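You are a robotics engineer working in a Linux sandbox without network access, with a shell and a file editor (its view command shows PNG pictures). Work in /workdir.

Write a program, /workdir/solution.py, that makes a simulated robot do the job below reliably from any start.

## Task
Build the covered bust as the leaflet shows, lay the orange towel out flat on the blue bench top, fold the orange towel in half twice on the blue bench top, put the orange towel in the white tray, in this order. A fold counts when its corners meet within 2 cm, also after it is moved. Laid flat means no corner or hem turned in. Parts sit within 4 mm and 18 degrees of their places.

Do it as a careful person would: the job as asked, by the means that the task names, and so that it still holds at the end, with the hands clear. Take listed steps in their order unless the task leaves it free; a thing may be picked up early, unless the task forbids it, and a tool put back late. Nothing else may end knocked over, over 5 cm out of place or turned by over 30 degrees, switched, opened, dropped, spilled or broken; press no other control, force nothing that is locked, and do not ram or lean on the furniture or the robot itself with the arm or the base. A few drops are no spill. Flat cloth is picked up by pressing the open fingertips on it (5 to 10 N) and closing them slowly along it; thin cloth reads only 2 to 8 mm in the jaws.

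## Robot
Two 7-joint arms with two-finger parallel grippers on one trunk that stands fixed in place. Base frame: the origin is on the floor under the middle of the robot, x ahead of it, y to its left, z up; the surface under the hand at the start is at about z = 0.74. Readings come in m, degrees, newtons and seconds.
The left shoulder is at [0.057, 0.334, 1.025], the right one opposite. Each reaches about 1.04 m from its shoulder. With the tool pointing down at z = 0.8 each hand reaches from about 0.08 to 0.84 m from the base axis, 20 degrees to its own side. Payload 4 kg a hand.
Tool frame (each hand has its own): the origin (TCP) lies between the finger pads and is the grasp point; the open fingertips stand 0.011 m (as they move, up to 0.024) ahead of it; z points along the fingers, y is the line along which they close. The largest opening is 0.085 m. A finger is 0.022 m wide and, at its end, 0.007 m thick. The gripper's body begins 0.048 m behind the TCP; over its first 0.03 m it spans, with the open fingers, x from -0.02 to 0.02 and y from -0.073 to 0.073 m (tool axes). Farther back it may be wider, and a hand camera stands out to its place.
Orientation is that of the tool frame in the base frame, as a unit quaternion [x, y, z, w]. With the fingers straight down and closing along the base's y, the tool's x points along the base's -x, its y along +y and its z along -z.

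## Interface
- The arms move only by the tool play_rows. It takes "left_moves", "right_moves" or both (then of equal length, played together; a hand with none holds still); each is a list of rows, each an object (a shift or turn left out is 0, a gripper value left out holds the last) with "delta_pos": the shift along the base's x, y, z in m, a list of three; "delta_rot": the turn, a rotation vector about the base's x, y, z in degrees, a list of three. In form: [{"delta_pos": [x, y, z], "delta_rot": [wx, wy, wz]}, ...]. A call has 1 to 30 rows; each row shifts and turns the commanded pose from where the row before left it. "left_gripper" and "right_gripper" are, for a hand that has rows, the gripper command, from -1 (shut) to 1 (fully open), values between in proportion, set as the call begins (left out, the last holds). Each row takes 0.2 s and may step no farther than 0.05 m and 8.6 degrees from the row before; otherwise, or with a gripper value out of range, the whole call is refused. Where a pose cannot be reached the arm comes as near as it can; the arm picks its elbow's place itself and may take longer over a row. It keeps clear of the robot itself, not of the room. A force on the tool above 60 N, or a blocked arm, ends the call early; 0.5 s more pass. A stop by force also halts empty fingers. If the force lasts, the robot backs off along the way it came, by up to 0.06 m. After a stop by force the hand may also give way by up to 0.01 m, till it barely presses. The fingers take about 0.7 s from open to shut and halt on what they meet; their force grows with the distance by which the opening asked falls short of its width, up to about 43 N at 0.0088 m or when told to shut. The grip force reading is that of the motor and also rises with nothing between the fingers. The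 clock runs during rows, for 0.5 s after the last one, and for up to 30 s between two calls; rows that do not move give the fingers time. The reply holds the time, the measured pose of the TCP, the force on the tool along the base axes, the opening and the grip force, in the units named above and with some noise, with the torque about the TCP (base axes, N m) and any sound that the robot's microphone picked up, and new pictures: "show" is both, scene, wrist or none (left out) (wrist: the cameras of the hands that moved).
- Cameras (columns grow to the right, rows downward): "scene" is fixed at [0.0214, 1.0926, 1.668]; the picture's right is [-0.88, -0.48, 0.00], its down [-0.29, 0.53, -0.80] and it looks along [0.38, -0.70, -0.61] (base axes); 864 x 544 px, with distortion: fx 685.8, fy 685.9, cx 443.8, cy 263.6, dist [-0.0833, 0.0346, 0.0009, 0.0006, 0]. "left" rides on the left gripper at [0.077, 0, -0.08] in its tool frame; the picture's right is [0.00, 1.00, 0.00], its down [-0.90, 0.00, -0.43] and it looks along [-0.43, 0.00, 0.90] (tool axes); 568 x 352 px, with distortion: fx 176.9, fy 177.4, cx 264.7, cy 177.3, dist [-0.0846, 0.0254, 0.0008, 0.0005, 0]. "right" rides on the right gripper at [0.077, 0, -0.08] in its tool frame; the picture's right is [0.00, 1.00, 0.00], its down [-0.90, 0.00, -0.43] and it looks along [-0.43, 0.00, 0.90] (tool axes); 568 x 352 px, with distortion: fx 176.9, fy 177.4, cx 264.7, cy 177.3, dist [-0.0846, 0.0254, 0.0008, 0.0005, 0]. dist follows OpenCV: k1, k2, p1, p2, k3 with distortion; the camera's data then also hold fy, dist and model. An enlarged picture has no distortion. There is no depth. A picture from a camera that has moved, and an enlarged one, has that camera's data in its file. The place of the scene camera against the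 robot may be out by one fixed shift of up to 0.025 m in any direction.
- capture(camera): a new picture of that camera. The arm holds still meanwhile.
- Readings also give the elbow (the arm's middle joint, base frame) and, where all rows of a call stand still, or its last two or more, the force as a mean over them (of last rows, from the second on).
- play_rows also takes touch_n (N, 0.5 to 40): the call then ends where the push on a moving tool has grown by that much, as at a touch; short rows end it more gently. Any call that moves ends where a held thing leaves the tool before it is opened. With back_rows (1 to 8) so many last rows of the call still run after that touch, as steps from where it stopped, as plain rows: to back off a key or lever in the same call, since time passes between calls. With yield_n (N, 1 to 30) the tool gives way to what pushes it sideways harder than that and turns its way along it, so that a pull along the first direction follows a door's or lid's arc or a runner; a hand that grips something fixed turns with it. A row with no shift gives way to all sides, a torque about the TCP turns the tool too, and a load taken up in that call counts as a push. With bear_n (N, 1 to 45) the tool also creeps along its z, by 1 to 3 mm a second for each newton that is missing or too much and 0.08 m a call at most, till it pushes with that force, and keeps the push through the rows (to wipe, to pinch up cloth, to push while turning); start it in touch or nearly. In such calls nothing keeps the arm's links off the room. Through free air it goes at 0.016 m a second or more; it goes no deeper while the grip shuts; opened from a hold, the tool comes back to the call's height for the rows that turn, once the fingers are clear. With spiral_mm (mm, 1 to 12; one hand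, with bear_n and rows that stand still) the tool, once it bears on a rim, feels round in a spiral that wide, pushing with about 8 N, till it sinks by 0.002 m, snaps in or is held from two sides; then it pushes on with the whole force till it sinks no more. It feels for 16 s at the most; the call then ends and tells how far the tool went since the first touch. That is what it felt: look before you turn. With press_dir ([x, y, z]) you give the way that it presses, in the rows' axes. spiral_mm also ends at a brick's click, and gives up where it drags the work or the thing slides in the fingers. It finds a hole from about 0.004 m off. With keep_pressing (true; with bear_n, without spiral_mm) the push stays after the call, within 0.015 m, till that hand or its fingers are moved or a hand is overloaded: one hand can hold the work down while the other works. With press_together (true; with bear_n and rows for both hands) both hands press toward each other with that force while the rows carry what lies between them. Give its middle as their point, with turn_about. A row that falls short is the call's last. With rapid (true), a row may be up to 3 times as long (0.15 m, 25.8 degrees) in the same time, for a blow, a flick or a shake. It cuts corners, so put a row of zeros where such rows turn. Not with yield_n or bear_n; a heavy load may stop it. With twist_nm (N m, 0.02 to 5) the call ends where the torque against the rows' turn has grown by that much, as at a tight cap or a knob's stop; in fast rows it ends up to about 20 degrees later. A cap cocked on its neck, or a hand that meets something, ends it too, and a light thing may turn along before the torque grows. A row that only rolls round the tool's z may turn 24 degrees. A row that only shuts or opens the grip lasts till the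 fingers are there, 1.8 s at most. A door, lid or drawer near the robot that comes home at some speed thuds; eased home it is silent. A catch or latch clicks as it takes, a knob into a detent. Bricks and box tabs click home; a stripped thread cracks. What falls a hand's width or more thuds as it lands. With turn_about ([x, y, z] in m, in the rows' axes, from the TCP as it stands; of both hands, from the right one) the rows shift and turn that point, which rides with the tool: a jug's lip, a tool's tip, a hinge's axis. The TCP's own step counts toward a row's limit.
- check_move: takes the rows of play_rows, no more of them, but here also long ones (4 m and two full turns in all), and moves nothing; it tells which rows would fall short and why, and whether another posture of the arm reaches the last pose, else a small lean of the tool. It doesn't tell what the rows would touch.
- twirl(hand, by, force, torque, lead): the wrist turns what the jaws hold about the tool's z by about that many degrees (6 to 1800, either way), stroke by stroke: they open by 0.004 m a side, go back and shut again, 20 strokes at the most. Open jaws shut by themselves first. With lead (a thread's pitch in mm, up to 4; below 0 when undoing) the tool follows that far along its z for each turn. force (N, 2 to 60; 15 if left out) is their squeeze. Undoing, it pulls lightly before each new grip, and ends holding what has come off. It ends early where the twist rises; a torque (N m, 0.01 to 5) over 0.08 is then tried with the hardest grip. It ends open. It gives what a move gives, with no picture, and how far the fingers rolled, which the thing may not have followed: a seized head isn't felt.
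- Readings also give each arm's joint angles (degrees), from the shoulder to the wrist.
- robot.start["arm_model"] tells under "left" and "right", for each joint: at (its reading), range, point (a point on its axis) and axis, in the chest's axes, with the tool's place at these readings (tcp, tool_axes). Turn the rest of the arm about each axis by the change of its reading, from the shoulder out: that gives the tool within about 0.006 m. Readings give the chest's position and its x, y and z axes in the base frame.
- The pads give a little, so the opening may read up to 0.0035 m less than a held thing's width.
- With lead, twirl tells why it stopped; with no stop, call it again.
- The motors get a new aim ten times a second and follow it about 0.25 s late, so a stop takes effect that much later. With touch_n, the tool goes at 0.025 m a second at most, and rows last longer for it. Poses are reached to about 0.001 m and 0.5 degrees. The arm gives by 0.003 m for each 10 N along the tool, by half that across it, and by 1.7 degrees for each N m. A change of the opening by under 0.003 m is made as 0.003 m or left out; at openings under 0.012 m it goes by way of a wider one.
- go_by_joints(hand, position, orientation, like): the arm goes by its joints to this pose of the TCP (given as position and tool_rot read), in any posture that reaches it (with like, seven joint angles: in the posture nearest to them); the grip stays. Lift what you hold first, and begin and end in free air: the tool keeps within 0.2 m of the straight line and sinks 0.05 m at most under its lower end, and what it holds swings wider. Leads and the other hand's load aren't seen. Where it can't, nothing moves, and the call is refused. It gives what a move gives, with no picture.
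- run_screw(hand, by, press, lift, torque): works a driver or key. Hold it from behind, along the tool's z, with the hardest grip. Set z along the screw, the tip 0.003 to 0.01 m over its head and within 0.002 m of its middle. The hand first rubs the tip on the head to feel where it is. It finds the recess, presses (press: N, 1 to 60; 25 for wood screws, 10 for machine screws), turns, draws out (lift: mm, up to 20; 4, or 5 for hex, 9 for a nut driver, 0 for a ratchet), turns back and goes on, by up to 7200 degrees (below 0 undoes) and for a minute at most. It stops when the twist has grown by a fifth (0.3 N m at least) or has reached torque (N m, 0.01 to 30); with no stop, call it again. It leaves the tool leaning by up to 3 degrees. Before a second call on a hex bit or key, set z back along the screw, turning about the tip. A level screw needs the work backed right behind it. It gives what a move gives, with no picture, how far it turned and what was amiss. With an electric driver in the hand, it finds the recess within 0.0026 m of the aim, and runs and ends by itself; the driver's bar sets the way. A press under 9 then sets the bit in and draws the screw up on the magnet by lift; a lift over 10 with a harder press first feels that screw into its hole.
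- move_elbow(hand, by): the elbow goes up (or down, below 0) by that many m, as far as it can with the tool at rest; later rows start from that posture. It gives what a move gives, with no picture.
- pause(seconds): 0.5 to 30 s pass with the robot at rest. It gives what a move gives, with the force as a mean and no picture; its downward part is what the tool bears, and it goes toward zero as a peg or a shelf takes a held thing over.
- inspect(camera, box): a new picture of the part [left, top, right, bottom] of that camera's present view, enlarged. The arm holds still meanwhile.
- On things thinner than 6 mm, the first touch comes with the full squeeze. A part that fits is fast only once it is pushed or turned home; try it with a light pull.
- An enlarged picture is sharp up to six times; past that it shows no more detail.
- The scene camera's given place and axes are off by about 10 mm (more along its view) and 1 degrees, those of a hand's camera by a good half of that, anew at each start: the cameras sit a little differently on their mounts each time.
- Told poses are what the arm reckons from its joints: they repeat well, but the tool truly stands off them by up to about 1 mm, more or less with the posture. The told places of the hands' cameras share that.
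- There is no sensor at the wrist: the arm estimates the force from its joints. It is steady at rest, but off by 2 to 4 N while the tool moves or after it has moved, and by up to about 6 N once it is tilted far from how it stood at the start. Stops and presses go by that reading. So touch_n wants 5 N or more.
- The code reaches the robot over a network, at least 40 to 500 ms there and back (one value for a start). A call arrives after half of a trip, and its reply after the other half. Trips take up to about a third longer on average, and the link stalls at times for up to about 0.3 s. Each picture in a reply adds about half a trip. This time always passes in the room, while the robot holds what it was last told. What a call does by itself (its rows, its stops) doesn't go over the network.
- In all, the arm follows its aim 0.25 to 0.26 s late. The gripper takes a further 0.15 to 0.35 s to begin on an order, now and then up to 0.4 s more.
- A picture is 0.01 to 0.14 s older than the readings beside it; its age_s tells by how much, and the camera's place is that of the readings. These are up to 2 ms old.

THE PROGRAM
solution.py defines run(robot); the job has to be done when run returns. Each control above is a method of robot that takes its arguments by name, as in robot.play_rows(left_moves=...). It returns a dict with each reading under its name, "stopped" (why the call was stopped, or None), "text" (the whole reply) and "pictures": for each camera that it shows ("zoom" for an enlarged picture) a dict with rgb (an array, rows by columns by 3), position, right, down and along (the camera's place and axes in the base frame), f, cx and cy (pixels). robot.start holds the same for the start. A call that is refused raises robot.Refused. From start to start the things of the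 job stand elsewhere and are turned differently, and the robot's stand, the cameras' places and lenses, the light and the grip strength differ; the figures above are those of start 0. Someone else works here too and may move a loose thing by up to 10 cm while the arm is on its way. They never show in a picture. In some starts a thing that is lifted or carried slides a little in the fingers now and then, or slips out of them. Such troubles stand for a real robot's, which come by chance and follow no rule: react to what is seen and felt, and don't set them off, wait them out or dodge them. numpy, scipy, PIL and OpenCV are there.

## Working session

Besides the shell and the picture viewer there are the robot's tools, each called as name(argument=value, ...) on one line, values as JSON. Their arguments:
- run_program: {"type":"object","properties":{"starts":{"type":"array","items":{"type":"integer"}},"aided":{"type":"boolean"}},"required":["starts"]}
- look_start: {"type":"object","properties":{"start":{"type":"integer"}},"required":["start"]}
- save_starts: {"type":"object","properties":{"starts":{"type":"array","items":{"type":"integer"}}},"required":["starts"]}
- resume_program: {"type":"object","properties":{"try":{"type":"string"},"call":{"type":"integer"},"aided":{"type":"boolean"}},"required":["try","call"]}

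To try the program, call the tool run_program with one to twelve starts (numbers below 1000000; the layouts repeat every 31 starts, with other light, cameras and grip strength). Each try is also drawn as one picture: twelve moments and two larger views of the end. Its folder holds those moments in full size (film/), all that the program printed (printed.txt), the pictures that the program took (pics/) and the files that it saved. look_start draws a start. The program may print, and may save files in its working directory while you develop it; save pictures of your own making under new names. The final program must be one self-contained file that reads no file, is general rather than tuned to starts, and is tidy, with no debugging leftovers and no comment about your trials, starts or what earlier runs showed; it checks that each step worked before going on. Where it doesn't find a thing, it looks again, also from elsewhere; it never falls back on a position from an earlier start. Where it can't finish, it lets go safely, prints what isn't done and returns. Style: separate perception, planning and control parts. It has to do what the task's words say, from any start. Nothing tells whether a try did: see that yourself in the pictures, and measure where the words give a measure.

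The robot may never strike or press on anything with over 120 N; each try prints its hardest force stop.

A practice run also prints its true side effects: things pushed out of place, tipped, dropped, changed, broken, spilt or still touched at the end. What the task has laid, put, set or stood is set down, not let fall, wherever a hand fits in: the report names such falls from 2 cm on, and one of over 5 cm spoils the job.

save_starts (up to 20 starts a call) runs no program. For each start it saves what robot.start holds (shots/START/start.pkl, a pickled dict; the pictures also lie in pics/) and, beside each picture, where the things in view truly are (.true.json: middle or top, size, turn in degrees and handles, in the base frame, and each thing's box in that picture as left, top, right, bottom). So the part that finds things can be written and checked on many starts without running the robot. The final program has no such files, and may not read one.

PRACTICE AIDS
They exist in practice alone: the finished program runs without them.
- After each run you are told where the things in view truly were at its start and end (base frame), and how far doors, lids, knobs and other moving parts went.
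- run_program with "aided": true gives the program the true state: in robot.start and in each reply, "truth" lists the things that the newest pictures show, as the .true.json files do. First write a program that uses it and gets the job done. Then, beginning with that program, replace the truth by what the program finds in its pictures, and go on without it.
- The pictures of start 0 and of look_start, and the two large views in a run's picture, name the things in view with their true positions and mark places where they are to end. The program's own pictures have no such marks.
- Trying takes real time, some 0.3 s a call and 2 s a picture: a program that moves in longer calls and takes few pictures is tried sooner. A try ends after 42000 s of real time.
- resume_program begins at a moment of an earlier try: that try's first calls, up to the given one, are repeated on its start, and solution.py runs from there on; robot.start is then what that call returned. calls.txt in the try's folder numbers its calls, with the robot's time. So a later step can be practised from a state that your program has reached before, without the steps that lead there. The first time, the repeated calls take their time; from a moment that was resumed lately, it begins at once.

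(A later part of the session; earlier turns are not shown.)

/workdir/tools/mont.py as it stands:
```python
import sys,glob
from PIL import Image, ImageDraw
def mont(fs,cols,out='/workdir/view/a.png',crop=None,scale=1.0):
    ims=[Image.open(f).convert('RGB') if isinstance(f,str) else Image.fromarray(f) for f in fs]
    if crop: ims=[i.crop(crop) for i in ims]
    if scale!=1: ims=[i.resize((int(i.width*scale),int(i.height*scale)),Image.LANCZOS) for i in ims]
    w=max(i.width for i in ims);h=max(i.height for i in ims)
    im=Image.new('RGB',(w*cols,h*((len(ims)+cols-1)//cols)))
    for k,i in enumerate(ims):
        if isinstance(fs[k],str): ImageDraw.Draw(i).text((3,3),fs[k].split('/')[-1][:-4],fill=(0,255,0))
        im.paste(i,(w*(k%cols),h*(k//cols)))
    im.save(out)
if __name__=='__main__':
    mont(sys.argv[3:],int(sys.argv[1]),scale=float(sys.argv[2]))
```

run_program(starts=[0,3,7,12], aided=true)

```text
start 0: the program ran to its end; ended at 271 s after 108 calls; force stops 0; side effects: none; picture: runs/019_start0/film.png
truly, at the start (base frame, m): walnut plinth middle [0.505, 0.332, 0.761], turned -121.0 degrees; grey bust neck middle [0.436, 0.429, 0.772], turned 59.0 degrees; grey bust head middle [0.427, 0.18, 0.773], turned -22.0 degrees; clear dust cover middle [0.668, 0.507, 0.825], turned 28.0 degrees; orange towel middle [0.556, -0.039, 0.758], its own corners [[0.532, 0.002, 0.741], [0.645, 0.035, 0.761], [0.614, -0.051, 0.775], [0.482, -0.156, 0.741]], 30% lying open; blue bench top top [0.72, 0.0, 0.74], turned -90.0 degrees; white tray top [0.56, -0.37, 0.744], turned -90.0 degrees; bust stand middle [0.665, 0.29, 0.757], turned -90.0 degrees; white tray middle [0.56, -0.37, 0.755], turned -90.0 degrees
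truly, at the end (base frame, m): walnut plinth middle [0.505, 0.332, 0.761], turned -121.0 degrees; grey bust neck middle [0.436, 0.429, 0.772], turned 59.0 degrees; grey bust head middle [0.427, 0.18, 0.773], turned -22.0 degrees; clear dust cover middle [0.668, 0.507, 0.825], turned 28.0 degrees; orange towel middle [0.519, -0.233, 0.755], its own corners [[0.333, -0.195, 0.719], [0.375, -0.229, 0.742], [0.713, -0.23, 0.741], [0.481, -0.205, 0.743]], 34% lying open; blue bench top top [0.72, 0.0, 0.74], turned -90.0 degrees; white tray top [0.583, -0.367, 0.744], turned -91.0 degrees; leaflet middle [0.894, -0.023, 0.873], turned -91.0 degrees; white tray middle [0.583, -0.367, 0.755], turned -91.0 degrees; bust stand middle [0.665, 0.29, 0.757], turned -90.0 degrees

start 3: the program ran to its end; ended at 263 s after 109 calls; force stops 0; side effects: none; picture: runs/019_start3/film.png
truly, at the start (base frame, m): walnut plinth middle [0.504, 0.395, 0.761], turned -114.0 degrees; grey bust neck middle [0.469, 0.294, 0.772], turned 137.0 degrees; grey bust head middle [0.494, 0.187, 0.773], turned 116.0 degrees; clear dust cover middle [0.636, 0.362, 0.825], turned -97.0 degrees; orange towel middle [0.568, -0.152, 0.757], its own corners [[0.524, -0.119, 0.741], [0.623, -0.063, 0.752], [0.652, -0.154, 0.789], [0.509, -0.29, 0.741]], 34% lying open; blue bench top top [0.72, -0.1, 0.74], turned -90.0 degrees; white tray top [0.56, -0.47, 0.744], turned -90.0 degrees; bust stand middle [0.665, 0.19, 0.757], turned -90.0 degrees; white tray middle [0.56, -0.47, 0.755], turned -90.0 degrees; leaflet middle [0.859, -0.215, 0.873], turned -96.0 degrees
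truly, at the end (base frame, m): walnut plinth middle [0.504, 0.395, 0.761], turned -114.0 degrees; grey bust neck middle [0.469, 0.294, 0.772], turned 137.0 degrees; grey bust head middle [0.494, 0.187, 0.773], turned 116.0 degrees; clear dust cover middle [0.636, 0.362, 0.825], turned -97.0 degrees; orange towel middle [0.569, -0.32, 0.753], its own corners [[0.374, -0.35, 0.743], [0.453, -0.322, 0.741], [0.734, -0.401, 0.761], [0.537, -0.321, 0.774]], 33% lying open; blue bench top top [0.72, -0.1, 0.74], turned -90.0 degrees; white tray top [0.561, -0.469, 0.744], turned -90.0 degrees; leaflet middle [0.859, -0.215, 0.873], turned -96.0 degrees; white tray middle [0.561, -0.469, 0.755], turned -90.0 degrees

start 7: the program ran to its end; ended at 205 s after 79 calls; force stops 0; side effects: bu tray was pushed out of place; picture: runs/019_start7/film.png
truly, at the start (base frame, m): walnut plinth middle [0.468, 0.316, 0.761], turned -23.0 degrees; grey bust neck middle [0.47, 0.124, 0.772], turned 58.0 degrees; grey bust head middle [0.375, 0.281, 0.773], turned 15.0 degrees; clear dust cover middle [0.48, 0.551, 0.825], turned -32.0 degrees; orange towel middle [0.527, -0.008, 0.758], its own corners [[0.485, 0.047, 0.742], [0.625, 0.079, 0.754], [0.577, -0.034, 0.746], [0.442, -0.11, 0.741]], 31% lying open; blue bench top top [0.67, 0.05, 0.74], turned -90.0 degrees; white tray top [0.51, -0.32, 0.744], turned -90.0 degrees; bust stand middle [0.615, 0.34, 0.757], turned -90.0 degrees; white tray middle [0.51, -0.32, 0.755], turned -90.0 degrees
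truly, at the end (base frame, m): walnut plinth middle [0.468, 0.316, 0.761], turned -23.0 degrees; grey bust neck middle [0.47, 0.124, 0.772], turned 58.0 degrees; grey bust head middle [0.375, 0.281, 0.773], turned 15.0 degrees; clear dust cover middle [0.48, 0.551, 0.825], turned -32.0 degrees; orange towel middle [0.492, 0.201, 0.755], its own corners [[0.627, 0.187, 0.769], [0.422, 0.271, 0.743], [0.497, 0.067, 0.741], [0.451, 0.256, 0.741]], 30% lying open; blue bench top top [0.67, 0.05, 0.74], turned -90.0 degrees; white tray top [0.656, -0.319, 0.744], turned -95.0 degrees; leaflet middle [0.842, -0.057, 0.873], turned -67.0 degrees; white tray middle [0.656, -0.319, 0.755], turned -95.0 degrees; bust stand middle [0.615, 0.34, 0.757], turned -90.0 degrees

start 12: the program ran to its end; ended at 217 s after 81 calls; force stops 0; side effects: none; picture: runs/019_start12/film.png
truly, at the start (base frame, m): walnut plinth middle [0.419, 0.492, 0.761], turned -64.0 degrees; grey bust neck middle [0.528, 0.168, 0.772], turned 89.0 degrees; grey bust head middle [0.481, 0.315, 0.773], turned -29.0 degrees; clear dust cover middle [0.592, 0.48, 0.825], turned -163.0 degrees; orange towel middle [0.557, -0.023, 0.758], its own corners [[0.512, 0.022, 0.741], [0.629, 0.066, 0.753], [0.609, -0.052, 0.789], [0.476, -0.15, 0.741]], 32% lying open; blue bench top top [0.67, 0.0, 0.74], turned -90.0 degrees; white tray top [0.51, -0.37, 0.744], turned -90.0 degrees; bust stand middle [0.615, 0.29, 0.757], turned -90.0 degrees
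truly, at the end (base frame, m): walnut plinth middle [0.419, 0.492, 0.761], turned -64.0 degrees; grey bust neck middle [0.594, 0.206, 0.772], turned 167.0 degrees; grey bust head middle [0.481, 0.315, 0.773], turned -29.0 degrees; clear dust cover middle [0.592, 0.48, 0.825], turned -163.0 degrees; orange towel middle [0.499, -0.014, 0.742], its own corners [[0.587, 0.088, 0.743], [0.59, -0.15, 0.748], [0.303, -0.122, 0.739], [0.35, 0.147, 0.741]], 83% lying open; blue bench top top [0.67, 0.0, 0.74], turned -90.0 degrees; white tray top [0.624, -0.424, 0.744], turned -113.0 degrees; leaflet middle [0.879, -0.113, 0.873], turned -80.0 degrees; bust stand middle [0.615, 0.29, 0.757], turned -90.0 degrees; white tray middle [0.624, -0.424, 0.755], turned -113.0 degrees
```

```bash
cd /workdir; for s in 0 3 7 12; do echo == $s; grep -v "force on the tool changed" runs/019_start$s/log.txt | cut -c1-230 | grep -v -E "^#[0-9]+ (start|first|second)"; done; python3 tools/mont.py 5 0.6 runs/019_start*/top*.png
```

```text
== 0
A [ 482.7 -138.5] P [618.  -63.7]
#16 pinch left [100.6  -0.    0. ] touch 218.8 t=56.5 p=[0.4661, -0.0668, 0.9754] F=[0.5, -1.1, 1.2] w=0.0 ff=30.3
#22 pinch right [-79.4   0.   -0. ] touch 2.5 t=74.5 p=[0.6192, -0.0633, 0.7671] F=[-1.1, -1.2, 7.5] w=0.0026 ff=11.9
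lift True [7. 0. 0.] [-166.4    0.5    0.1]
#41 stretch 0.430 [np.float64(0.5), np.float64(1.2), np.float64(0.9), np.float64(0.4), np.float64(0.3), np.float64(0.8), np.float64(1.1), np.float64(0.9), np.float64(2.9), np.float64(1.7), np.float64(0.4), np.float64(-0.4), np.flo
#45 laid True [0.0, 0.0023]
#60 pinch left [180.  -0.   0.] touch 247.3 t=171.4 p=[0.355, -0.0939, 0.9973] F=[-0.9, -0.3, 1.4] w=0.0 ff=30.9
#69 pinch right [-180.   -0.   -0.] touch 166.6 t=200.8 p=[0.4299, -0.1857, 0.9158] F=[0.5, -1.0, 0.8] w=0.0 ff=32.6
lift True [120.7  -0.2  -0.3] [-187.6    0.5    0.1]
#99 stretch 0.424 [np.float64(1.6), np.float64(0.3), np.float64(0.4), np.float64(1.3), np.float64(1.1), np.float64(2.0), np.float64(1.0), np.float64(2.4), np.float64(1.6), np.float64(0.8), np.float64(0.6), np.float64(1.7), np.floa
#103 laid True [0.0, 0.0]
316.86769223213196
== 3
A [ 526.5 -265.2] P [ 645.7 -189.9]
#16 pinch left [101.5   1.8  -8.8] touch 225.3 t=57.6 p=[0.5057, -0.1814, 0.9723] F=[-0.3, 0.0, 2.7] w=0.0 ff=33.8
#22 pinch right [-78.5   0.   -0. ] touch 3.1 t=72.1 p=[0.6464, -0.1902, 0.7699] F=[0.7, -1.1, 5.7] w=0.002 ff=41.6
lift True [13.7 -0.2 -0. ] [-161.2   -0.2    0.2]
#42 stretch 0.427 [np.float64(-0.5), np.float64(2.0), np.float64(-2.1), np.float64(1.0), np.float64(2.5), np.float64(1.9), np.float64(0.7), np.float64(1.6), np.float64(0.2), np.float64(-0.2), np.float64(1.1), np.float64(-0.7), np.
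#46 laid False [0.0, 0.002]
#61 pinch left [ 0. 30.  0.] touch 235.4 t=171.6 p=[0.4417, -0.2385, 1.0104] F=[-6.4, 20.6, 8.4] w=0.0 ff=33.9
#69 pinch right [-180.   -0.   -0.] touch 149.1 t=197.1 p=[0.4107, -0.3241, 0.9112] F=[8.1, -20.5, 6.3] w=0.0 ff=32.7
  STOP 197.9 stopped in row 1 (left hand): the arm was blocked (hand on the other arm)
lift False [11.6 26.7 -1.6] [-166.1   -1.3    6.1]
#101 stretch 0.426 [np.float64(-2.4), np.float64(-3.4), np.float64(-2.5), np.float64(-2.8), np.float64(-2.6), np.float64(-2.0), np.float64(-2.6), np.float64(-0.8), np.float64(-1.7), np.float64(-0.6), np.float64(-3.6), np.float64(-
#105 laid True [0.0, 0.0]
325.5586636066437
== 7
A [ 459.9 -103. ] P [598.5 -81.2]
#12 pinch left [95.7 -0.   0. ] touch 1.0 t=48.6 p=[0.4619, -0.1035, 0.7659] F=[1.4, -0.4, 6.6] w=0.0023 ff=29.0
#18 pinch right [-84.3   0.   -0. ] touch 4.2 t=66.0 p=[0.5986, -0.0815, 0.7683] F=[-1.3, -0.2, 7.2] w=0.004 ff=8.6
lift False [94.6 -0.2 -0. ] [-79.4  -0.4   0. ]
#21 stretch 0.148 [np.float64(6.0)] [0.0023, 0.004]
#25 laid True [0.0023, 0.0036]
#37 pinch left [180.  -0.   0.] touch 0.9 t=119.7 p=[0.3453, 0.096, 0.7656] F=[-0.4, -1.3, 7.1] w=0.0029 ff=11.2
#43 pinch right [-180.   -0.   -0.] touch 3.0 t=130.8 p=[0.3381, -0.0667, 0.7666] F=[-0.4, 2.0, 6.6] w=0.0 ff=20.1
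lift True [182.2   0.    0. ] [-178.1   -0.5   -0.5]
#71 stretch 0.424 [np.float64(1.1), np.float64(1.8), np.float64(2.2), np.float64(1.5), np.float64(1.2), np.float64(1.6), np.float64(1.4), np.float64(0.3), np.float64(0.4), np.float64(1.1), np.float64(1.9), np.float64(2.1), np.floa
#75 laid True [0.0029, 0.0]
437.4075572490692
== 12
A [ 506.7 -127.6] P [633.9 -74.4]
#15 pinch left [91.9 -0.   0. ] touch 210.4 t=59.3 p=[0.4897, -0.0658, 0.9558] F=[0.6, 0.0, 1.4] w=0.0 ff=18.4
#21 pinch right [-88.1   0.   -0. ] touch 3.5 t=78.7 p=[0.6347, -0.0741, 0.7673] F=[-1.5, 0.4, 6.8] w=0.0036 ff=7.6
lift True [4.7 0.1 0. ] [-169.3   -0.3    0.3]
#42 stretch 0.429 [np.float64(0.0), np.float64(-0.5), np.float64(0.7), np.float64(1.7), np.float64(-0.1), np.float64(-0.7), np.float64(-0.4), np.float64(-0.9), np.float64(1.1), np.float64(-0.2), np.float64(1.0), np.float64(-0.7), 
#46 laid True [0.0, 0.0032]
#57 pinch left [180.  -0.   0.] touch 0.2 t=163.1 p=[0.299, -0.2218, 0.7644] F=[-2.1, 2.5, 6.9] w=0.0032 ff=6.5
#63 pinch right [-180.   -0.   -0.] touch 0.5 t=173.9 p=[0.3698, -0.3466, 0.7656] F=[-0.8, 1.6, 6.3] w=0.0101 ff=23.6
lift True [150.   -0.1  -0.3] [-209.4   -0.4   -0. ]
#72 stretch 0.214 [np.float64(-1.3), np.float64(-0.3), np.float64(-1.5), np.float64(-1.1), np.float64(-0.9), np.float64(2.4), np.float64(6.5)] [0.0029, 0.0029]
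#76 laid True [0.0021, 0.0025]
456.2850739955902
```

View /workdir/view/a.png

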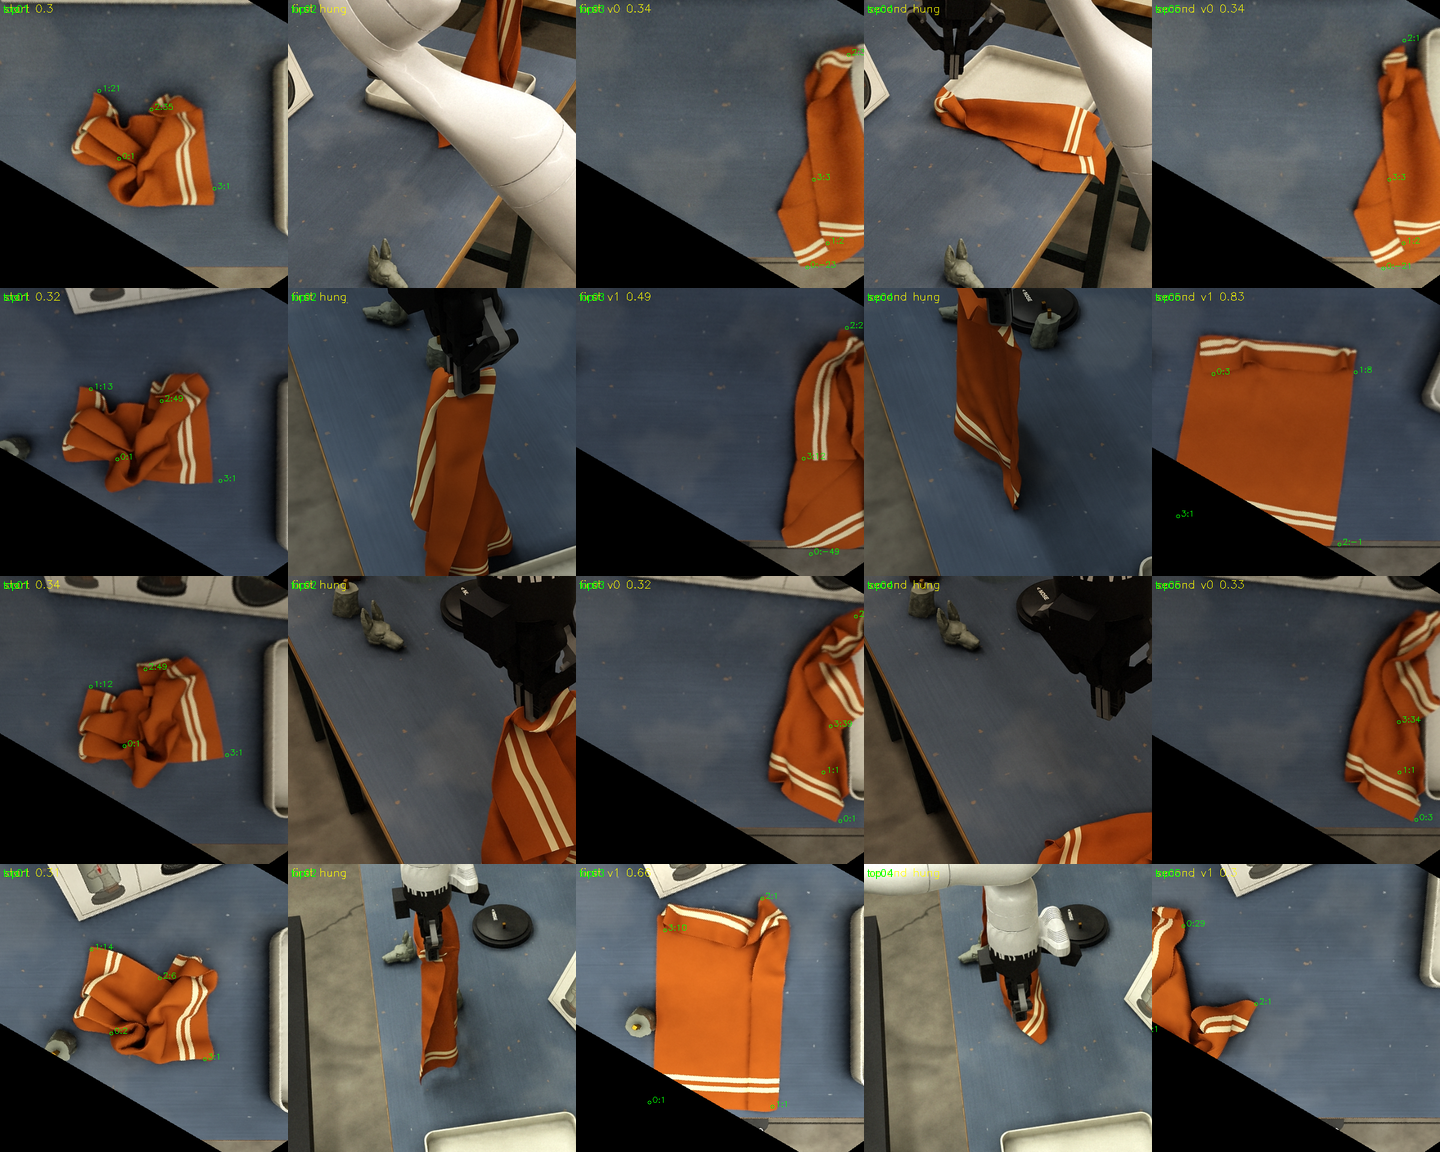

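```bash
cd /workdir && ls && ls src dev tools && wc -l src/*.py && cat mk.sh && cat dev/tl.py dev/c1.py
```

```text
dev
mk.sh
pics
runs
shots
solution.py
src
start0
tools
view
dev:
b1.py
b2.py
b3.py
c1.py
cal.py
dbg.py
e1.py
e2.py
e3.py
e4.py
e5.py
e6.py
lib0.py
model.py
model2.py
runv.py
sol.py
stats.py
surv.py
t1.py
t10.py
t2.py
t3.py
t4.py
t5.py
t6.py
t7.py
t8.py
t9.py
tl.py

src:
00_head.py
10_camera.py
20_things.py
25_bench.py
40_plan.py
50_control.py
55_work.py
60_bust.py

tools:
mont.py
tab.py
tab2.py
v1.py
v2.py
v3.py
v4.py
   70 src/00_head.py
  140 src/10_camera.py
  217 src/20_things.py
   89 src/25_bench.py
  228 src/40_plan.py
  135 src/50_control.py
   72 src/55_work.py
  244 src/60_bust.py
 1195 total
#!/bin/bash
cd /workdir; cat src/*.py > dev/sol.py; cat src/*.py dev/dbg.py > solution.py; for f in "$@"; do cat dev/$f.py >> solution.py; done; python3 -c "import ast;ast.parse(open('solution.py').read())"
_n=[0]
def tcorners(): return np.array(TRUTH['orange towel']['own_corners'])
def quick(robot):
    """no survey: bench from truth"""
    S=Spy(robot);A=Arms(S)
    for h in SIDE: A.bench_tone[h]=find_bench_tone([S.start['pictures'][h]])
    if 'white tray_top' not in TRUTH: S.capture(camera='scene')
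    b=np.array(TRUTH['white tray_top']['top'][:2])+[0.16,0.37]
    return S,A,b
def cloth_mask(v):
    o=v.shows('orange')|v.shows('wood')
    o=cv2.morphologyEx(o,cv2.MORPH_CLOSE,disc(15))
    return cv2.fillPoly(np.zeros_like(o),[max(contours_of(o),key=cv2.contourArea)],1)
def top(A,c,tag,h='right',half=0.24,move=True,height=0.36):
    c=np.array(c[:2])
    if move:
        o='left' if h=='right' else 'right'
        A.follow({x:[(np.r_[A.position(x)[:2],max(A.position(x)[2],0.98)],None),HOME[o] if x==o else best_viewpoint(h,at_height(c,0),np.r_[0,0,height],SIDE[h]*30,np.zeros((0,4)))] for x in SIDE},opening=0.085,rest=1)
    v=A.look(h,at_height(c,0),half*0.85);g=Grid(c-half,c+half,0.001)
    im=np.ascontiguousarray(g.draw(v,v.rgb,0.002)[::-1,::-1]);m=g.draw(v,cloth_mask(v),0.002)
    for i,k in enumerate(tcorners()):
        u=(int((c[1]+half-k[1])*1000),int((c[0]+half-k[0])*1000));cv2.circle(im,u,3,(0,255,0),1);cv2.putText(im,f'{i}:{(k[2]-.74)*1000:.0f}',(u[0]+5,u[1]),0,0.45,(0,255,0),1)
    cv2.putText(im,f"{tag} {TRUTH['orange towel']['lies_open']}",(5,20),0,0.6,(255,255,0),1)
    _n[0]+=1;cv2.imwrite(f'top{_n[0]:02d}.png',im[...,::-1]);log(f"#{G['spy'].n}",tag,tw())
    return g.outline(max(contours_of(m),key=cv2.contourArea))
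def scene(S,A,tag=''):
    p=A.position('left')/2+A.position('right')/2;L=S.start['pictures']['scene'];x=np.r_[p[:2],0.85]-L['position']
    u=np.array([x@L['right'],x@L['down']])/(x@L['along'])*L['f']+[L['cx'],L['cy']]
    im=S.inspect(camera='scene',box=[int(max(u[0]-130,0)),int(max(u[1]-110,0)),int(min(u[0]+130,864)),int(min(u[1]+110,544))])['pictures']['zoom']['rgb']
    _n[0]+=1;im=cv2.resize(np.ascontiguousarray(im),None,fx=480/im.shape[0],fy=480/im.shape[0]);w=im.shape[1];im=np.ascontiguousarray(im[:,max(0,w//2-240):w//2+240]);cv2.putText(im,tag,(5,20),0,0.6,(255,255,0),1)
    cv2.imwrite(f'top{_n[0]:02d}.png',im[...,::-1]);log(f"#{S.n}",tag,tw())
def pitch_to_reach(h,xy,yaw):
    for p in sorted(range(-45,46,3),key=abs):
        a=np.r_[yaw,p*direction(yaw)]
        if reachable(h,at_height(xy,0.02),a) and reachable(h,at_height(xy,0.07),a): return a
    log('UNREACH',h,xy,yaw);return np.r_[yaw,0,0]
def tip(xy,a,ext=0.0235):
    """TCP such that the fingertips' lowest edge is at xy on the bench"""
    z=tool_rotation(a).apply(UP);return at_height(xy,0)-z*ext+0.011*np.linalg.norm(z[:2])*UP
def pinch(A,pts,w=0.04,N=7,steps=4):
    """pts {hand:(xy,yaw)}"""
    at={h:pitch_to_reach(h,xy,yaw) for h,(xy,yaw) in pts.items()};P={h:tip(pts[h][0],at[h]) for h in pts}
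    A.follow({h:[(np.r_[P[h][:2],max(0.9,A.position(h)[2]-0.1)],at[h]),(P[h]+0.05*UP,at[h])] for h in pts},opening=w)
    for h in pts:
        A.go(h,P[h]+0.012*UP,step=0.01);A.go(h,P[h]-0.006*UP,step=0.002,touch_n=5);z=A.position(h)[2]
        for k in range(1,steps+1): A.grip([h],w*(1-k/steps),rest=2,bear_n=N,press_dir=[0,0,-1])
        log(f"#{G['spy'].n} pinch",h,at[h],f'touch {1000*(z-P[h][2]):.1f}',st(A,h))
def tension(A):
    u=unit(A.position('left')-A.position('right'));return (A.force('right')-A.force('left'))@u
def stretch(A,mid,att,limit=0.42,axis=np.array([0,1.,0])):
    A.grip(list(SIDE),0,rest=3);t0=tension(A);d=np.linalg.norm(A.position('left')-A.position('right'));o=[]
    while d<limit:
        d+=0.01;A.follow({h:[(mid+SIDE[h]*d/2*axis,att[h])] for h in SIDE},rest=3);o.append(round(tension(A)-t0,1))
        if tension(A)-t0>5: break
    log(f"#{G['spy'].n} stretch {d:.3f}",o,[A.width(h) for h in SIDE]);return d
def run(robot):
    S,A,b=quick(robot);t0=time.time();A.go_home();edge=b[0]-0.35;yc=b[1]-0.05
    var=int(abs(robot.start['left_position'][0])*1e4)%2
    O=top(A,TRUTH['orange towel']['centre'],'start')
    k=tcorners()[3,:2];a=O[np.argmax(O@unit(k-O.mean(0))-0.5*np.linalg.norm(O-k,axis=1))]
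    d=np.linalg.norm(O-a,axis=1);i=np.argmin(d);ring=[O[(i+s*np.arange(400))%len(O)] for s in(1,-1)]
    e=[unit(r[np.argmax(np.linalg.norm(r-a,axis=1)>0.06)]-a) for r in ring];hem=int(e[1][0]>e[0][0]);u,v=e[hem],e[1-hem]
    near=O[abs((O-a)@[-u[1],u[0]])<0.06];p=near[np.argmax((near-a)@u)];p=p+0.02*unit(O.mean(0)-p)
    pa=a+0.02*u+0.013*v
    log('A',pa*1000,'P',p*1000)
    pts={'left':(pa,heading(u)+90),'right':(p,heading(u)-90)}
    pinch(A,pts)
    def lay(tag,var):
        pl,pr=A.position('left'),A.position('right');d=np.linalg.norm(pl-pr);m=(pl+pr)/2;h0=heading(pl-pr);h0=90+wrap(h0-90)
        y0={h:A.yaw[h] for h in SIDE};path={h:[] for h in SIDE};mid=np.r_[edge+0.1,yc,1.1]
        for s in np.linspace(0,1,6):
            ang=h0+s*(90-h0);c=np.r_[(m+s*(mid-m))[:2],0.86+0.24*s]
            for h in SIDE: path[h].append(leaned_to_reach(h,c+SIDE[h]*d/2*np.r_[direction(ang),0],np.r_[y0[h]+ang-h0,0,0]))
        log('lift',A.follow(path,step=0.025,turn=6),A.attitude('left'),A.attitude('right'))
        att={h:path[h][-1][1] for h in SIDE};d=stretch(A,mid,att)-0.012
        scene(S,A,tag+' hung')
        def both(*xz): return {h:[leaned_to_reach(h,np.r_[x,yc+SIDE[h]*d/2,z],np.r_[att[h][0],0,0]) for x,z in xz] for h in SIDE}
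        if var: ok=A.follow(both((edge-0.05,1.1),(edge-0.05,0.85),(edge+0.03,0.80),(edge+0.30,0.785)),step=0.02)
        else: ok=A.follow(both((edge-0.04,1.1),(edge-0.04,1.04),(edge+0.30,0.785)),step=0.02)
        A.follow({h:[(tip(A.position(h)[:2],A.attitude(h))*[0,0,1]+A.position(h)*[1,1,0]+0.004*UP,None)] for h in SIDE},step=0.005)
        log(f'#{S.n} laid',ok,[A.width(h) for h in SIDE])
        A.grip(list(SIDE),0.045,rest=4);A.follow({h:[(A.position(h)+0.05*UP,None)] for h in SIDE},step=0.01)
        return top(A,[edge+0.17,yc],tag+f' v{var}')
    O=lay('first',var)
    K=tcorners();idx=np.argsort(K[:,0])[:2];idx=idx[np.argsort(-K[idx,1])];cen=O.mean(0)
    pinch(A,{h:(K[i,:2]+[0.012,-SIDE[h]*0.02],SIDE[h]*180 if K[i,0]<0.45 else 0) for h,i in zip(SIDE,idx)})
    lay('second',var);log(time.time()-t0)
```

```bash
cd /workdir && cat src/00_head.py src/10_camera.py src/25_bench.py
```

```text
"""Build the covered dog bust, spread and fold the orange towel, and put it in the white tray.

The file has four parts:
  perception  turns the hand cameras' pictures into places and shapes,
  planning    chooses grasps and paths from those,
  control     moves the arms and reads them,
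  job         runs the steps in their order and checks each of them.
Lengths are in metres and angles in degrees, in the robot's base frame.
"""
from collections import namedtuple
from functools import cached_property
from itertools import islice, product

import cv2
import numpy as np
from scipy.optimize import least_squares
from scipy.spatial import ConvexHull, cKDTree
from scipy.spatial.transform import Rotation

BENCH_Z = 0.74
SIDE = {"left": 1, "right": -1}
UP = np.array([0.0, 0.0, 1.0])


class Trouble(Exception):
    """A step that cannot be finished."""


def wrap(angle, period=360.0):
    return (angle + period / 2) % period - period / 2


def heading(vector):
    return float(np.degrees(np.arctan2(vector[1], vector[0])))


def direction(angle):
    return np.array([np.cos(np.radians(angle)), np.sin(np.radians(angle))])


def turned(points, angle):
    """Points (x, y or x, y, z) turned about the vertical."""
    points = np.array(points, float)
    c, s = direction(angle)
    points[..., :2] = points[..., :2] @ np.array([[c, s], [-s, c]])
    return points


def unit(vector):
    return vector / max(np.linalg.norm(vector), 1e-9)


def at_height(xy, height):
    """The point that lies so high over the bench."""
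    return np.array([xy[0], xy[1], BENCH_Z + height])


def tool_rotation(attitude):
    """Attitude is (yaw, lean to x, lean to y); all zero has the fingers down, closing along y."""
    yaw, lean_x, lean_y = attitude
    return (Rotation.from_rotvec([lean_y, -lean_x, 0], degrees=True)
            * Rotation.from_euler("z", yaw, degrees=True) * Rotation.from_quat([0, 1, 0, 0]))


def tool_attitude(rotation, near_yaw):
    x, y, z = rotation.apply(UP)
    lean = np.degrees(np.arctan2(np.hypot(x, y), -z)) * unit(np.array([x, y]))
    yaw = heading((Rotation.from_rotvec([-lean[1], lean[0], 0], degrees=True) * rotation).apply([-1, 0, 0]))
    return np.array([near_yaw + wrap(yaw - near_yaw), *lean])


# ======================================================================================
# Perception: cameras
# ======================================================================================

CAMERA_PLACE = np.array([0.077, 0.0, -0.08])
CAMERA_AXES = np.array([[0.0, -0.903, -0.43], [1.0, 0.0, 0.0], [0.0, -0.43, 0.903]])

# Tests on redness, yellowness and lightness against the bench top.
MATERIALS = {
    "bench": lambda red, yellow, light: (yellow < 0.06) & (red < 0.06),
    "clear": lambda red, yellow, light: (yellow < 0.17) & (red < 0.08),
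    "tint": lambda red, yellow, light: (yellow - red > 0.055) & (red < 0.07) & (yellow < 0.22),
    "stone": lambda red, yellow, light: ((yellow - red > 0.105) & (yellow > 0.17) & (red > 0.05) & (red < 0.3)
                                         & (light > -1.0)),
    "black": lambda red, yellow, light: (red > 0.08) & (red < 0.3) & (yellow - red < 0.14) & (light < 0.1),
    "white": lambda red, yellow, light: (red > 0.08) & (red < 0.3) & (yellow - red < 0.14) & (light > 0.4),
    "wood": lambda red, yellow, light: (red > 0.3) & (yellow < 0.9) & (yellow - red < 0.2),
    "brass": lambda red, yellow, light: (yellow > 0.7) & (red < 0.6 * yellow),
    "orange": lambda red, yellow, light: (red > 0.6) & (yellow > 0.8),
}


def disc(width):
    return cv2.getStructuringElement(cv2.MORPH_ELLIPSE, (width, width))


class View:
    """An enlarged picture of a hand camera, corrected for the camera's seat on its mount and its colour cast."""

    def __init__(self, picture, mount, bench_tone=0.0):
        self.picture, self.bench_tone = picture, bench_tone
        self.rgb = np.ascontiguousarray(picture["rgb"], np.uint8)
        self.f = picture["f"]
        self.middle = np.array([picture["cx"], picture["cy"]])
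        told = np.stack([picture["right"], picture["down"], picture["along"]], axis=1)
        self.origin = np.asarray(picture["position"]) + told @ mount[:3]
        self.axes = told @ Rotation.from_rotvec(mount[3:]).as_matrix()

    @cached_property
    def tone(self):
        """Logarithms of red over green, green over blue and brightness, each less the bench's."""
        red, green, blue = np.log(cv2.GaussianBlur(self.rgb.astype(np.float32), (0, 0), 1.2) + 3).transpose(2, 0, 1)
        return np.dstack([red - green, green - blue, green]) - np.float32(self.bench_tone)

    def shows(self, material, least=5):
        """Mask of the patches of that material that are at least so many pixels wide."""
        mask = MATERIALS[material](*self.tone.transpose(2, 0, 1)).astype(np.uint8)
        return cv2.morphologyEx(mask, cv2.MORPH_OPEN, disc(least))

    def project(self, points):
        local = (np.asarray(points) - self.origin) @ self.axes
        return local[..., :2] / np.maximum(local[..., 2:], 1e-3) * self.f + self.middle

    def rays(self, pixels):
        flat = (np.asarray(pixels) - self.middle) / self.f
        rays = np.concatenate([flat, np.ones_like(flat[..., :1])], axis=-1) @ self.axes.T
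        return rays / np.linalg.norm(rays, axis=-1, keepdims=True)

    def pixel_size(self, point):
        return (point - self.origin) @ self.axes[:, 2] / self.f

    def on_level(self, pixels, height=0.0):
        """Where the pixels' rays meet the level so high over the bench."""
        rays = self.rays(pixels)
        return self.origin[:2] + rays[..., :2] * (BENCH_Z + height - self.origin[2]) / rays[..., 2:]


def find_bench_tone(pictures):
    """The commonest tone among the bluer pixels, which is that of the bench top."""
    tones = np.concatenate([View(picture, np.zeros(6)).tone[::6, ::6].reshape(-1, 3) for picture in pictures])
    blueness = -tones[:, :2].sum(axis=1)
    return np.median(tones[blueness > np.percentile(blueness, 85) - 0.08], axis=0)


def find_specks(rgb):
    """Pixels of the small light marks on a plain surface."""
    plain = cv2.medianBlur(rgb, 21).astype(np.float32)
    window = np.ones((15, 15), np.uint8)
    spread = (cv2.dilate(plain, window) - cv2.erode(plain, window)) / (plain + 15)
    even = spread.max(axis=2) < 0.16
    if not even.any():
        return np.zeros((0, 2))
    lift = (cv2.GaussianBlur(rgb[..., 0].astype(np.float32), (0, 0), 1.0) - plain[..., 0]) / (plain[..., 0] + 15)
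    limit = max(0.09, 7 * np.median(np.abs(lift[even])))
    count, labels, stats, _ = cv2.connectedComponentsWithStats((lift > limit).astype(np.uint8))
    specks = []
    for label in range(1, count):
        left, top, width, height, area = stats[label]
        if not 3 <= area <= 200 or max(width, height) > 20:
            continue
        v, u = np.nonzero(labels[top:top + height, left:left + width] == label)
        v, u = v + top, u + left
        if even[v, u].all() and min(u.min(), v.min()) > 0 and u.max() < rgb.shape[1] - 1 and v.max() < rgb.shape[0] - 1:
            weight = np.maximum(lift[v, u] - 0.4 * lift[v, u].max(), 0)
            specks.append([u @ weight / weight.sum(), v @ weight / weight.sum()])
    return np.reshape(specks, (-1, 2))


def fit_mount(stations):
    """The camera's shift and turn on its mount that make the bench's specks agree from all stations.

    A station is a list of pictures from one pose. Where too few specks agree, the camera is taken to sit as told.
    """
    seen = [[(picture, find_specks(np.ascontiguousarray(picture["rgb"], np.uint8))) for picture in pictures]
            for pictures in stations]
    seen = [station for station in seen if sum(len(specks) for _, specks in station) >= 5]
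    couples = [(i, j) for i in range(len(seen)) for j in range(i)]

    def places(mount):
        return [np.concatenate([View(picture, mount).on_level(specks) for picture, specks in station])
                for station in seen]

    def misfit(mount):
        spots = places(mount)
        gaps = np.concatenate([(spots[i][a] - spots[j][b]).ravel() for i, j, a, b in matches])
        return np.r_[gaps / 0.0005, mount[:3] / 0.005, mount[3:] / 0.01]

    mount, matches = np.zeros(6), []
    spots = places(mount)
    for i, j in couples:
        shifts = spots[i][:, None] - spots[j][None]
        a, b = np.nonzero(np.linalg.norm(shifts, axis=2) < 0.035)
        if len(a):
            agree = np.linalg.norm(shifts[a, b][:, None] - shifts[a, b][None], axis=2) < 0.003
            best = agree[agree.sum(axis=1).argmax()]
            if best.sum() >= 7:
                matches.append((i, j, a[best], b[best]))
    if len(matches) < 3:
        return np.zeros(6)
    for gate in (0.004, 0.003, 0.002):
        mount = least_squares(misfit, mount, loss="cauchy", x_scale=0.001).x
        spots, matches = places(mount), []
        for i, j in couples:
            gaps, nearest = cKDTree(spots[j]).query(spots[i])
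            matches.append((i, j, np.nonzero(gaps < gate)[0], nearest[gaps < gate]))
    if sum(len(match[2]) for match in matches) < 40:
        return np.zeros(6)
    return least_squares(misfit, mount, loss="soft_l1", x_scale=0.001).x

# ======================================================================================
# Perception: the plan of the bench
# ======================================================================================


class Grid:
    """A raster over the bench; rows run along x and columns along y."""

    def __init__(self, low, high, cell):
        self.low, self.cell = np.array(low, float), cell
        self.shape = tuple(np.round((np.array(high) - self.low) / cell).astype(int))

    def spots(self, mask):
        return self.low + np.argwhere(mask) * self.cell

    def outline(self, contour):
        return self.low + contour.reshape(-1, 2)[:, ::-1] * self.cell

    def sample(self, image, spots):
        cells = np.clip(np.round((np.asarray(spots) - self.low) / self.cell).astype(int), 0, np.array(self.shape) - 1)
        return image[cells[..., 0], cells[..., 1]]

    def disc(self, width):
        return disc(int(width / self.cell) | 1)

    def draw(self, view, image, height=0.0):
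        """What the view's image shows on the level so high over the bench."""
        basis = np.c_[[0, self.cell, 0], [self.cell, 0, 0], at_height(self.low, height) - view.origin]
        matrix = np.array([[view.f, 0, view.middle[0]], [0, view.f, view.middle[1]], [0, 0, 1]]) @ view.axes.T @ basis
        drawn = cv2.warpPerspective(image, matrix, self.shape[::-1], flags=cv2.WARP_INVERSE_MAP | cv2.INTER_NEAREST)
        rows, columns = np.ogrid[:self.shape[0], :self.shape[1]]
        drawn[matrix[2, 0] * columns + matrix[2, 1] * rows + matrix[2, 2] < 0.02] = 0
        return drawn

    def share(self, views, material, height=0.0):
        """For each cell, the share of the views that take it in and show that material there."""
        seen = sum(self.draw(view, np.ones(view.rgb.shape[:2], np.uint8), height) for view in views)
        return sum(self.draw(view, view.shows(material), height) for view in views) / np.maximum(seen, 1)


class BenchPlan:
    """Where the bench top, the tray, the leaflet and the towel are."""

    def __init__(self, views):
        self.views = views
        self.grid = grid = Grid((0.15, -0.95), (1.25, 0.95), 0.005)
        bare = cv2.morphologyEx((grid.share(views, "clear") > 0.15).astype(np.uint8), cv2.MORPH_OPEN, disc(5))
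        if not bare.any():
            raise Trouble("the bench top was not found")
        self.top = cv2.fillPoly(np.zeros_like(bare), [cv2.convexHull(max(contours_of(bare), key=cv2.contourArea))], 1)
        self.towel = self.top & (grid.share(views, "orange", 0.01) > 0.5)
        white = grid.share(views, "white", 0.015)
        pale = white + grid.share(views, "stone", 0.015)
        covered = cv2.morphologyEx(self.top & (1 - bare) & (white > 0.3), cv2.MORPH_CLOSE, grid.disc(0.02))
        self.tray, self.in_tray = None, np.zeros_like(bare)
        solid = cv2.morphologyEx(self.top & (1 - bare) & (pale > 0.6), cv2.MORPH_CLOSE, grid.disc(0.01))
        solid = cv2.morphologyEx(solid, cv2.MORPH_OPEN, grid.disc(0.08))
        for contour in contours_of(solid):
            middle, sides, angle = cv2.minAreaRect(grid.outline(contour).astype(np.float32))
            if np.abs(np.sort(sides) - [0.23, 0.28]).max() < 0.04 and cv2.contourArea(contour) * grid.cell ** 2 > 0.05:
                self.tray = np.r_[middle, angle + 90 * (sides[0] < sides[1])]
                self.in_tray = cv2.dilate(cv2.fillPoly(np.zeros_like(bare), [contour], 1), grid.disc(0.03))
        self.leaflet = np.zeros_like(bare)
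        for contour in contours_of(cv2.morphologyEx(covered & (1 - self.in_tray), cv2.MORPH_OPEN, grid.disc(0.015))):
            if cv2.contourArea(contour) * grid.cell ** 2 > 0.008:
                cv2.fillPoly(self.leaflet, [contour], 1)

    def columns(self):
        """The leaflet and the tray as obstacles. The leaflet leans back from its foot."""
        rim = [self.grid.outline(contour[::4]) for contour in contours_of(self.leaflet)]
        columns = [[*spot, 0.012, BENCH_Z + 0.27] for spots in rim for spot in spots]
        if self.tray is not None:
            spots = placed([[x, y, 0] for x in np.linspace(-0.12, 0.12, 7) for y in np.linspace(-0.095, 0.095, 6)], self.tray)
            columns += [[*spot[:2], 0.025, BENCH_Z + 0.03] for spot in spots]
        return np.reshape(columns, (-1, 4))

    def room(self, spots):
        """How far the spots are from the bench's edge and from the towel."""
        free = self.top & (1 - self.towel)
        return self.grid.sample(cv2.distanceTransform(free, cv2.DIST_L2, 5), spots) * self.grid.cell

    def patches(self, material):
        """The middles of the small patches of that material on the bench."""
        mask = cv2.erode(self.top, disc(5)) & (self.grid.share(self.views, material, 0.015) > 0.5)
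        mask &= 1 - (self.in_tray | cv2.dilate(self.leaflet, disc(3)))
        return [self.grid.outline(contour).mean(axis=0) for contour in contours_of(cv2.morphologyEx(mask, cv2.MORPH_OPEN, disc(3)))
                if 0.0003 < cv2.contourArea(contour) * self.grid.cell ** 2 < 0.005]
```

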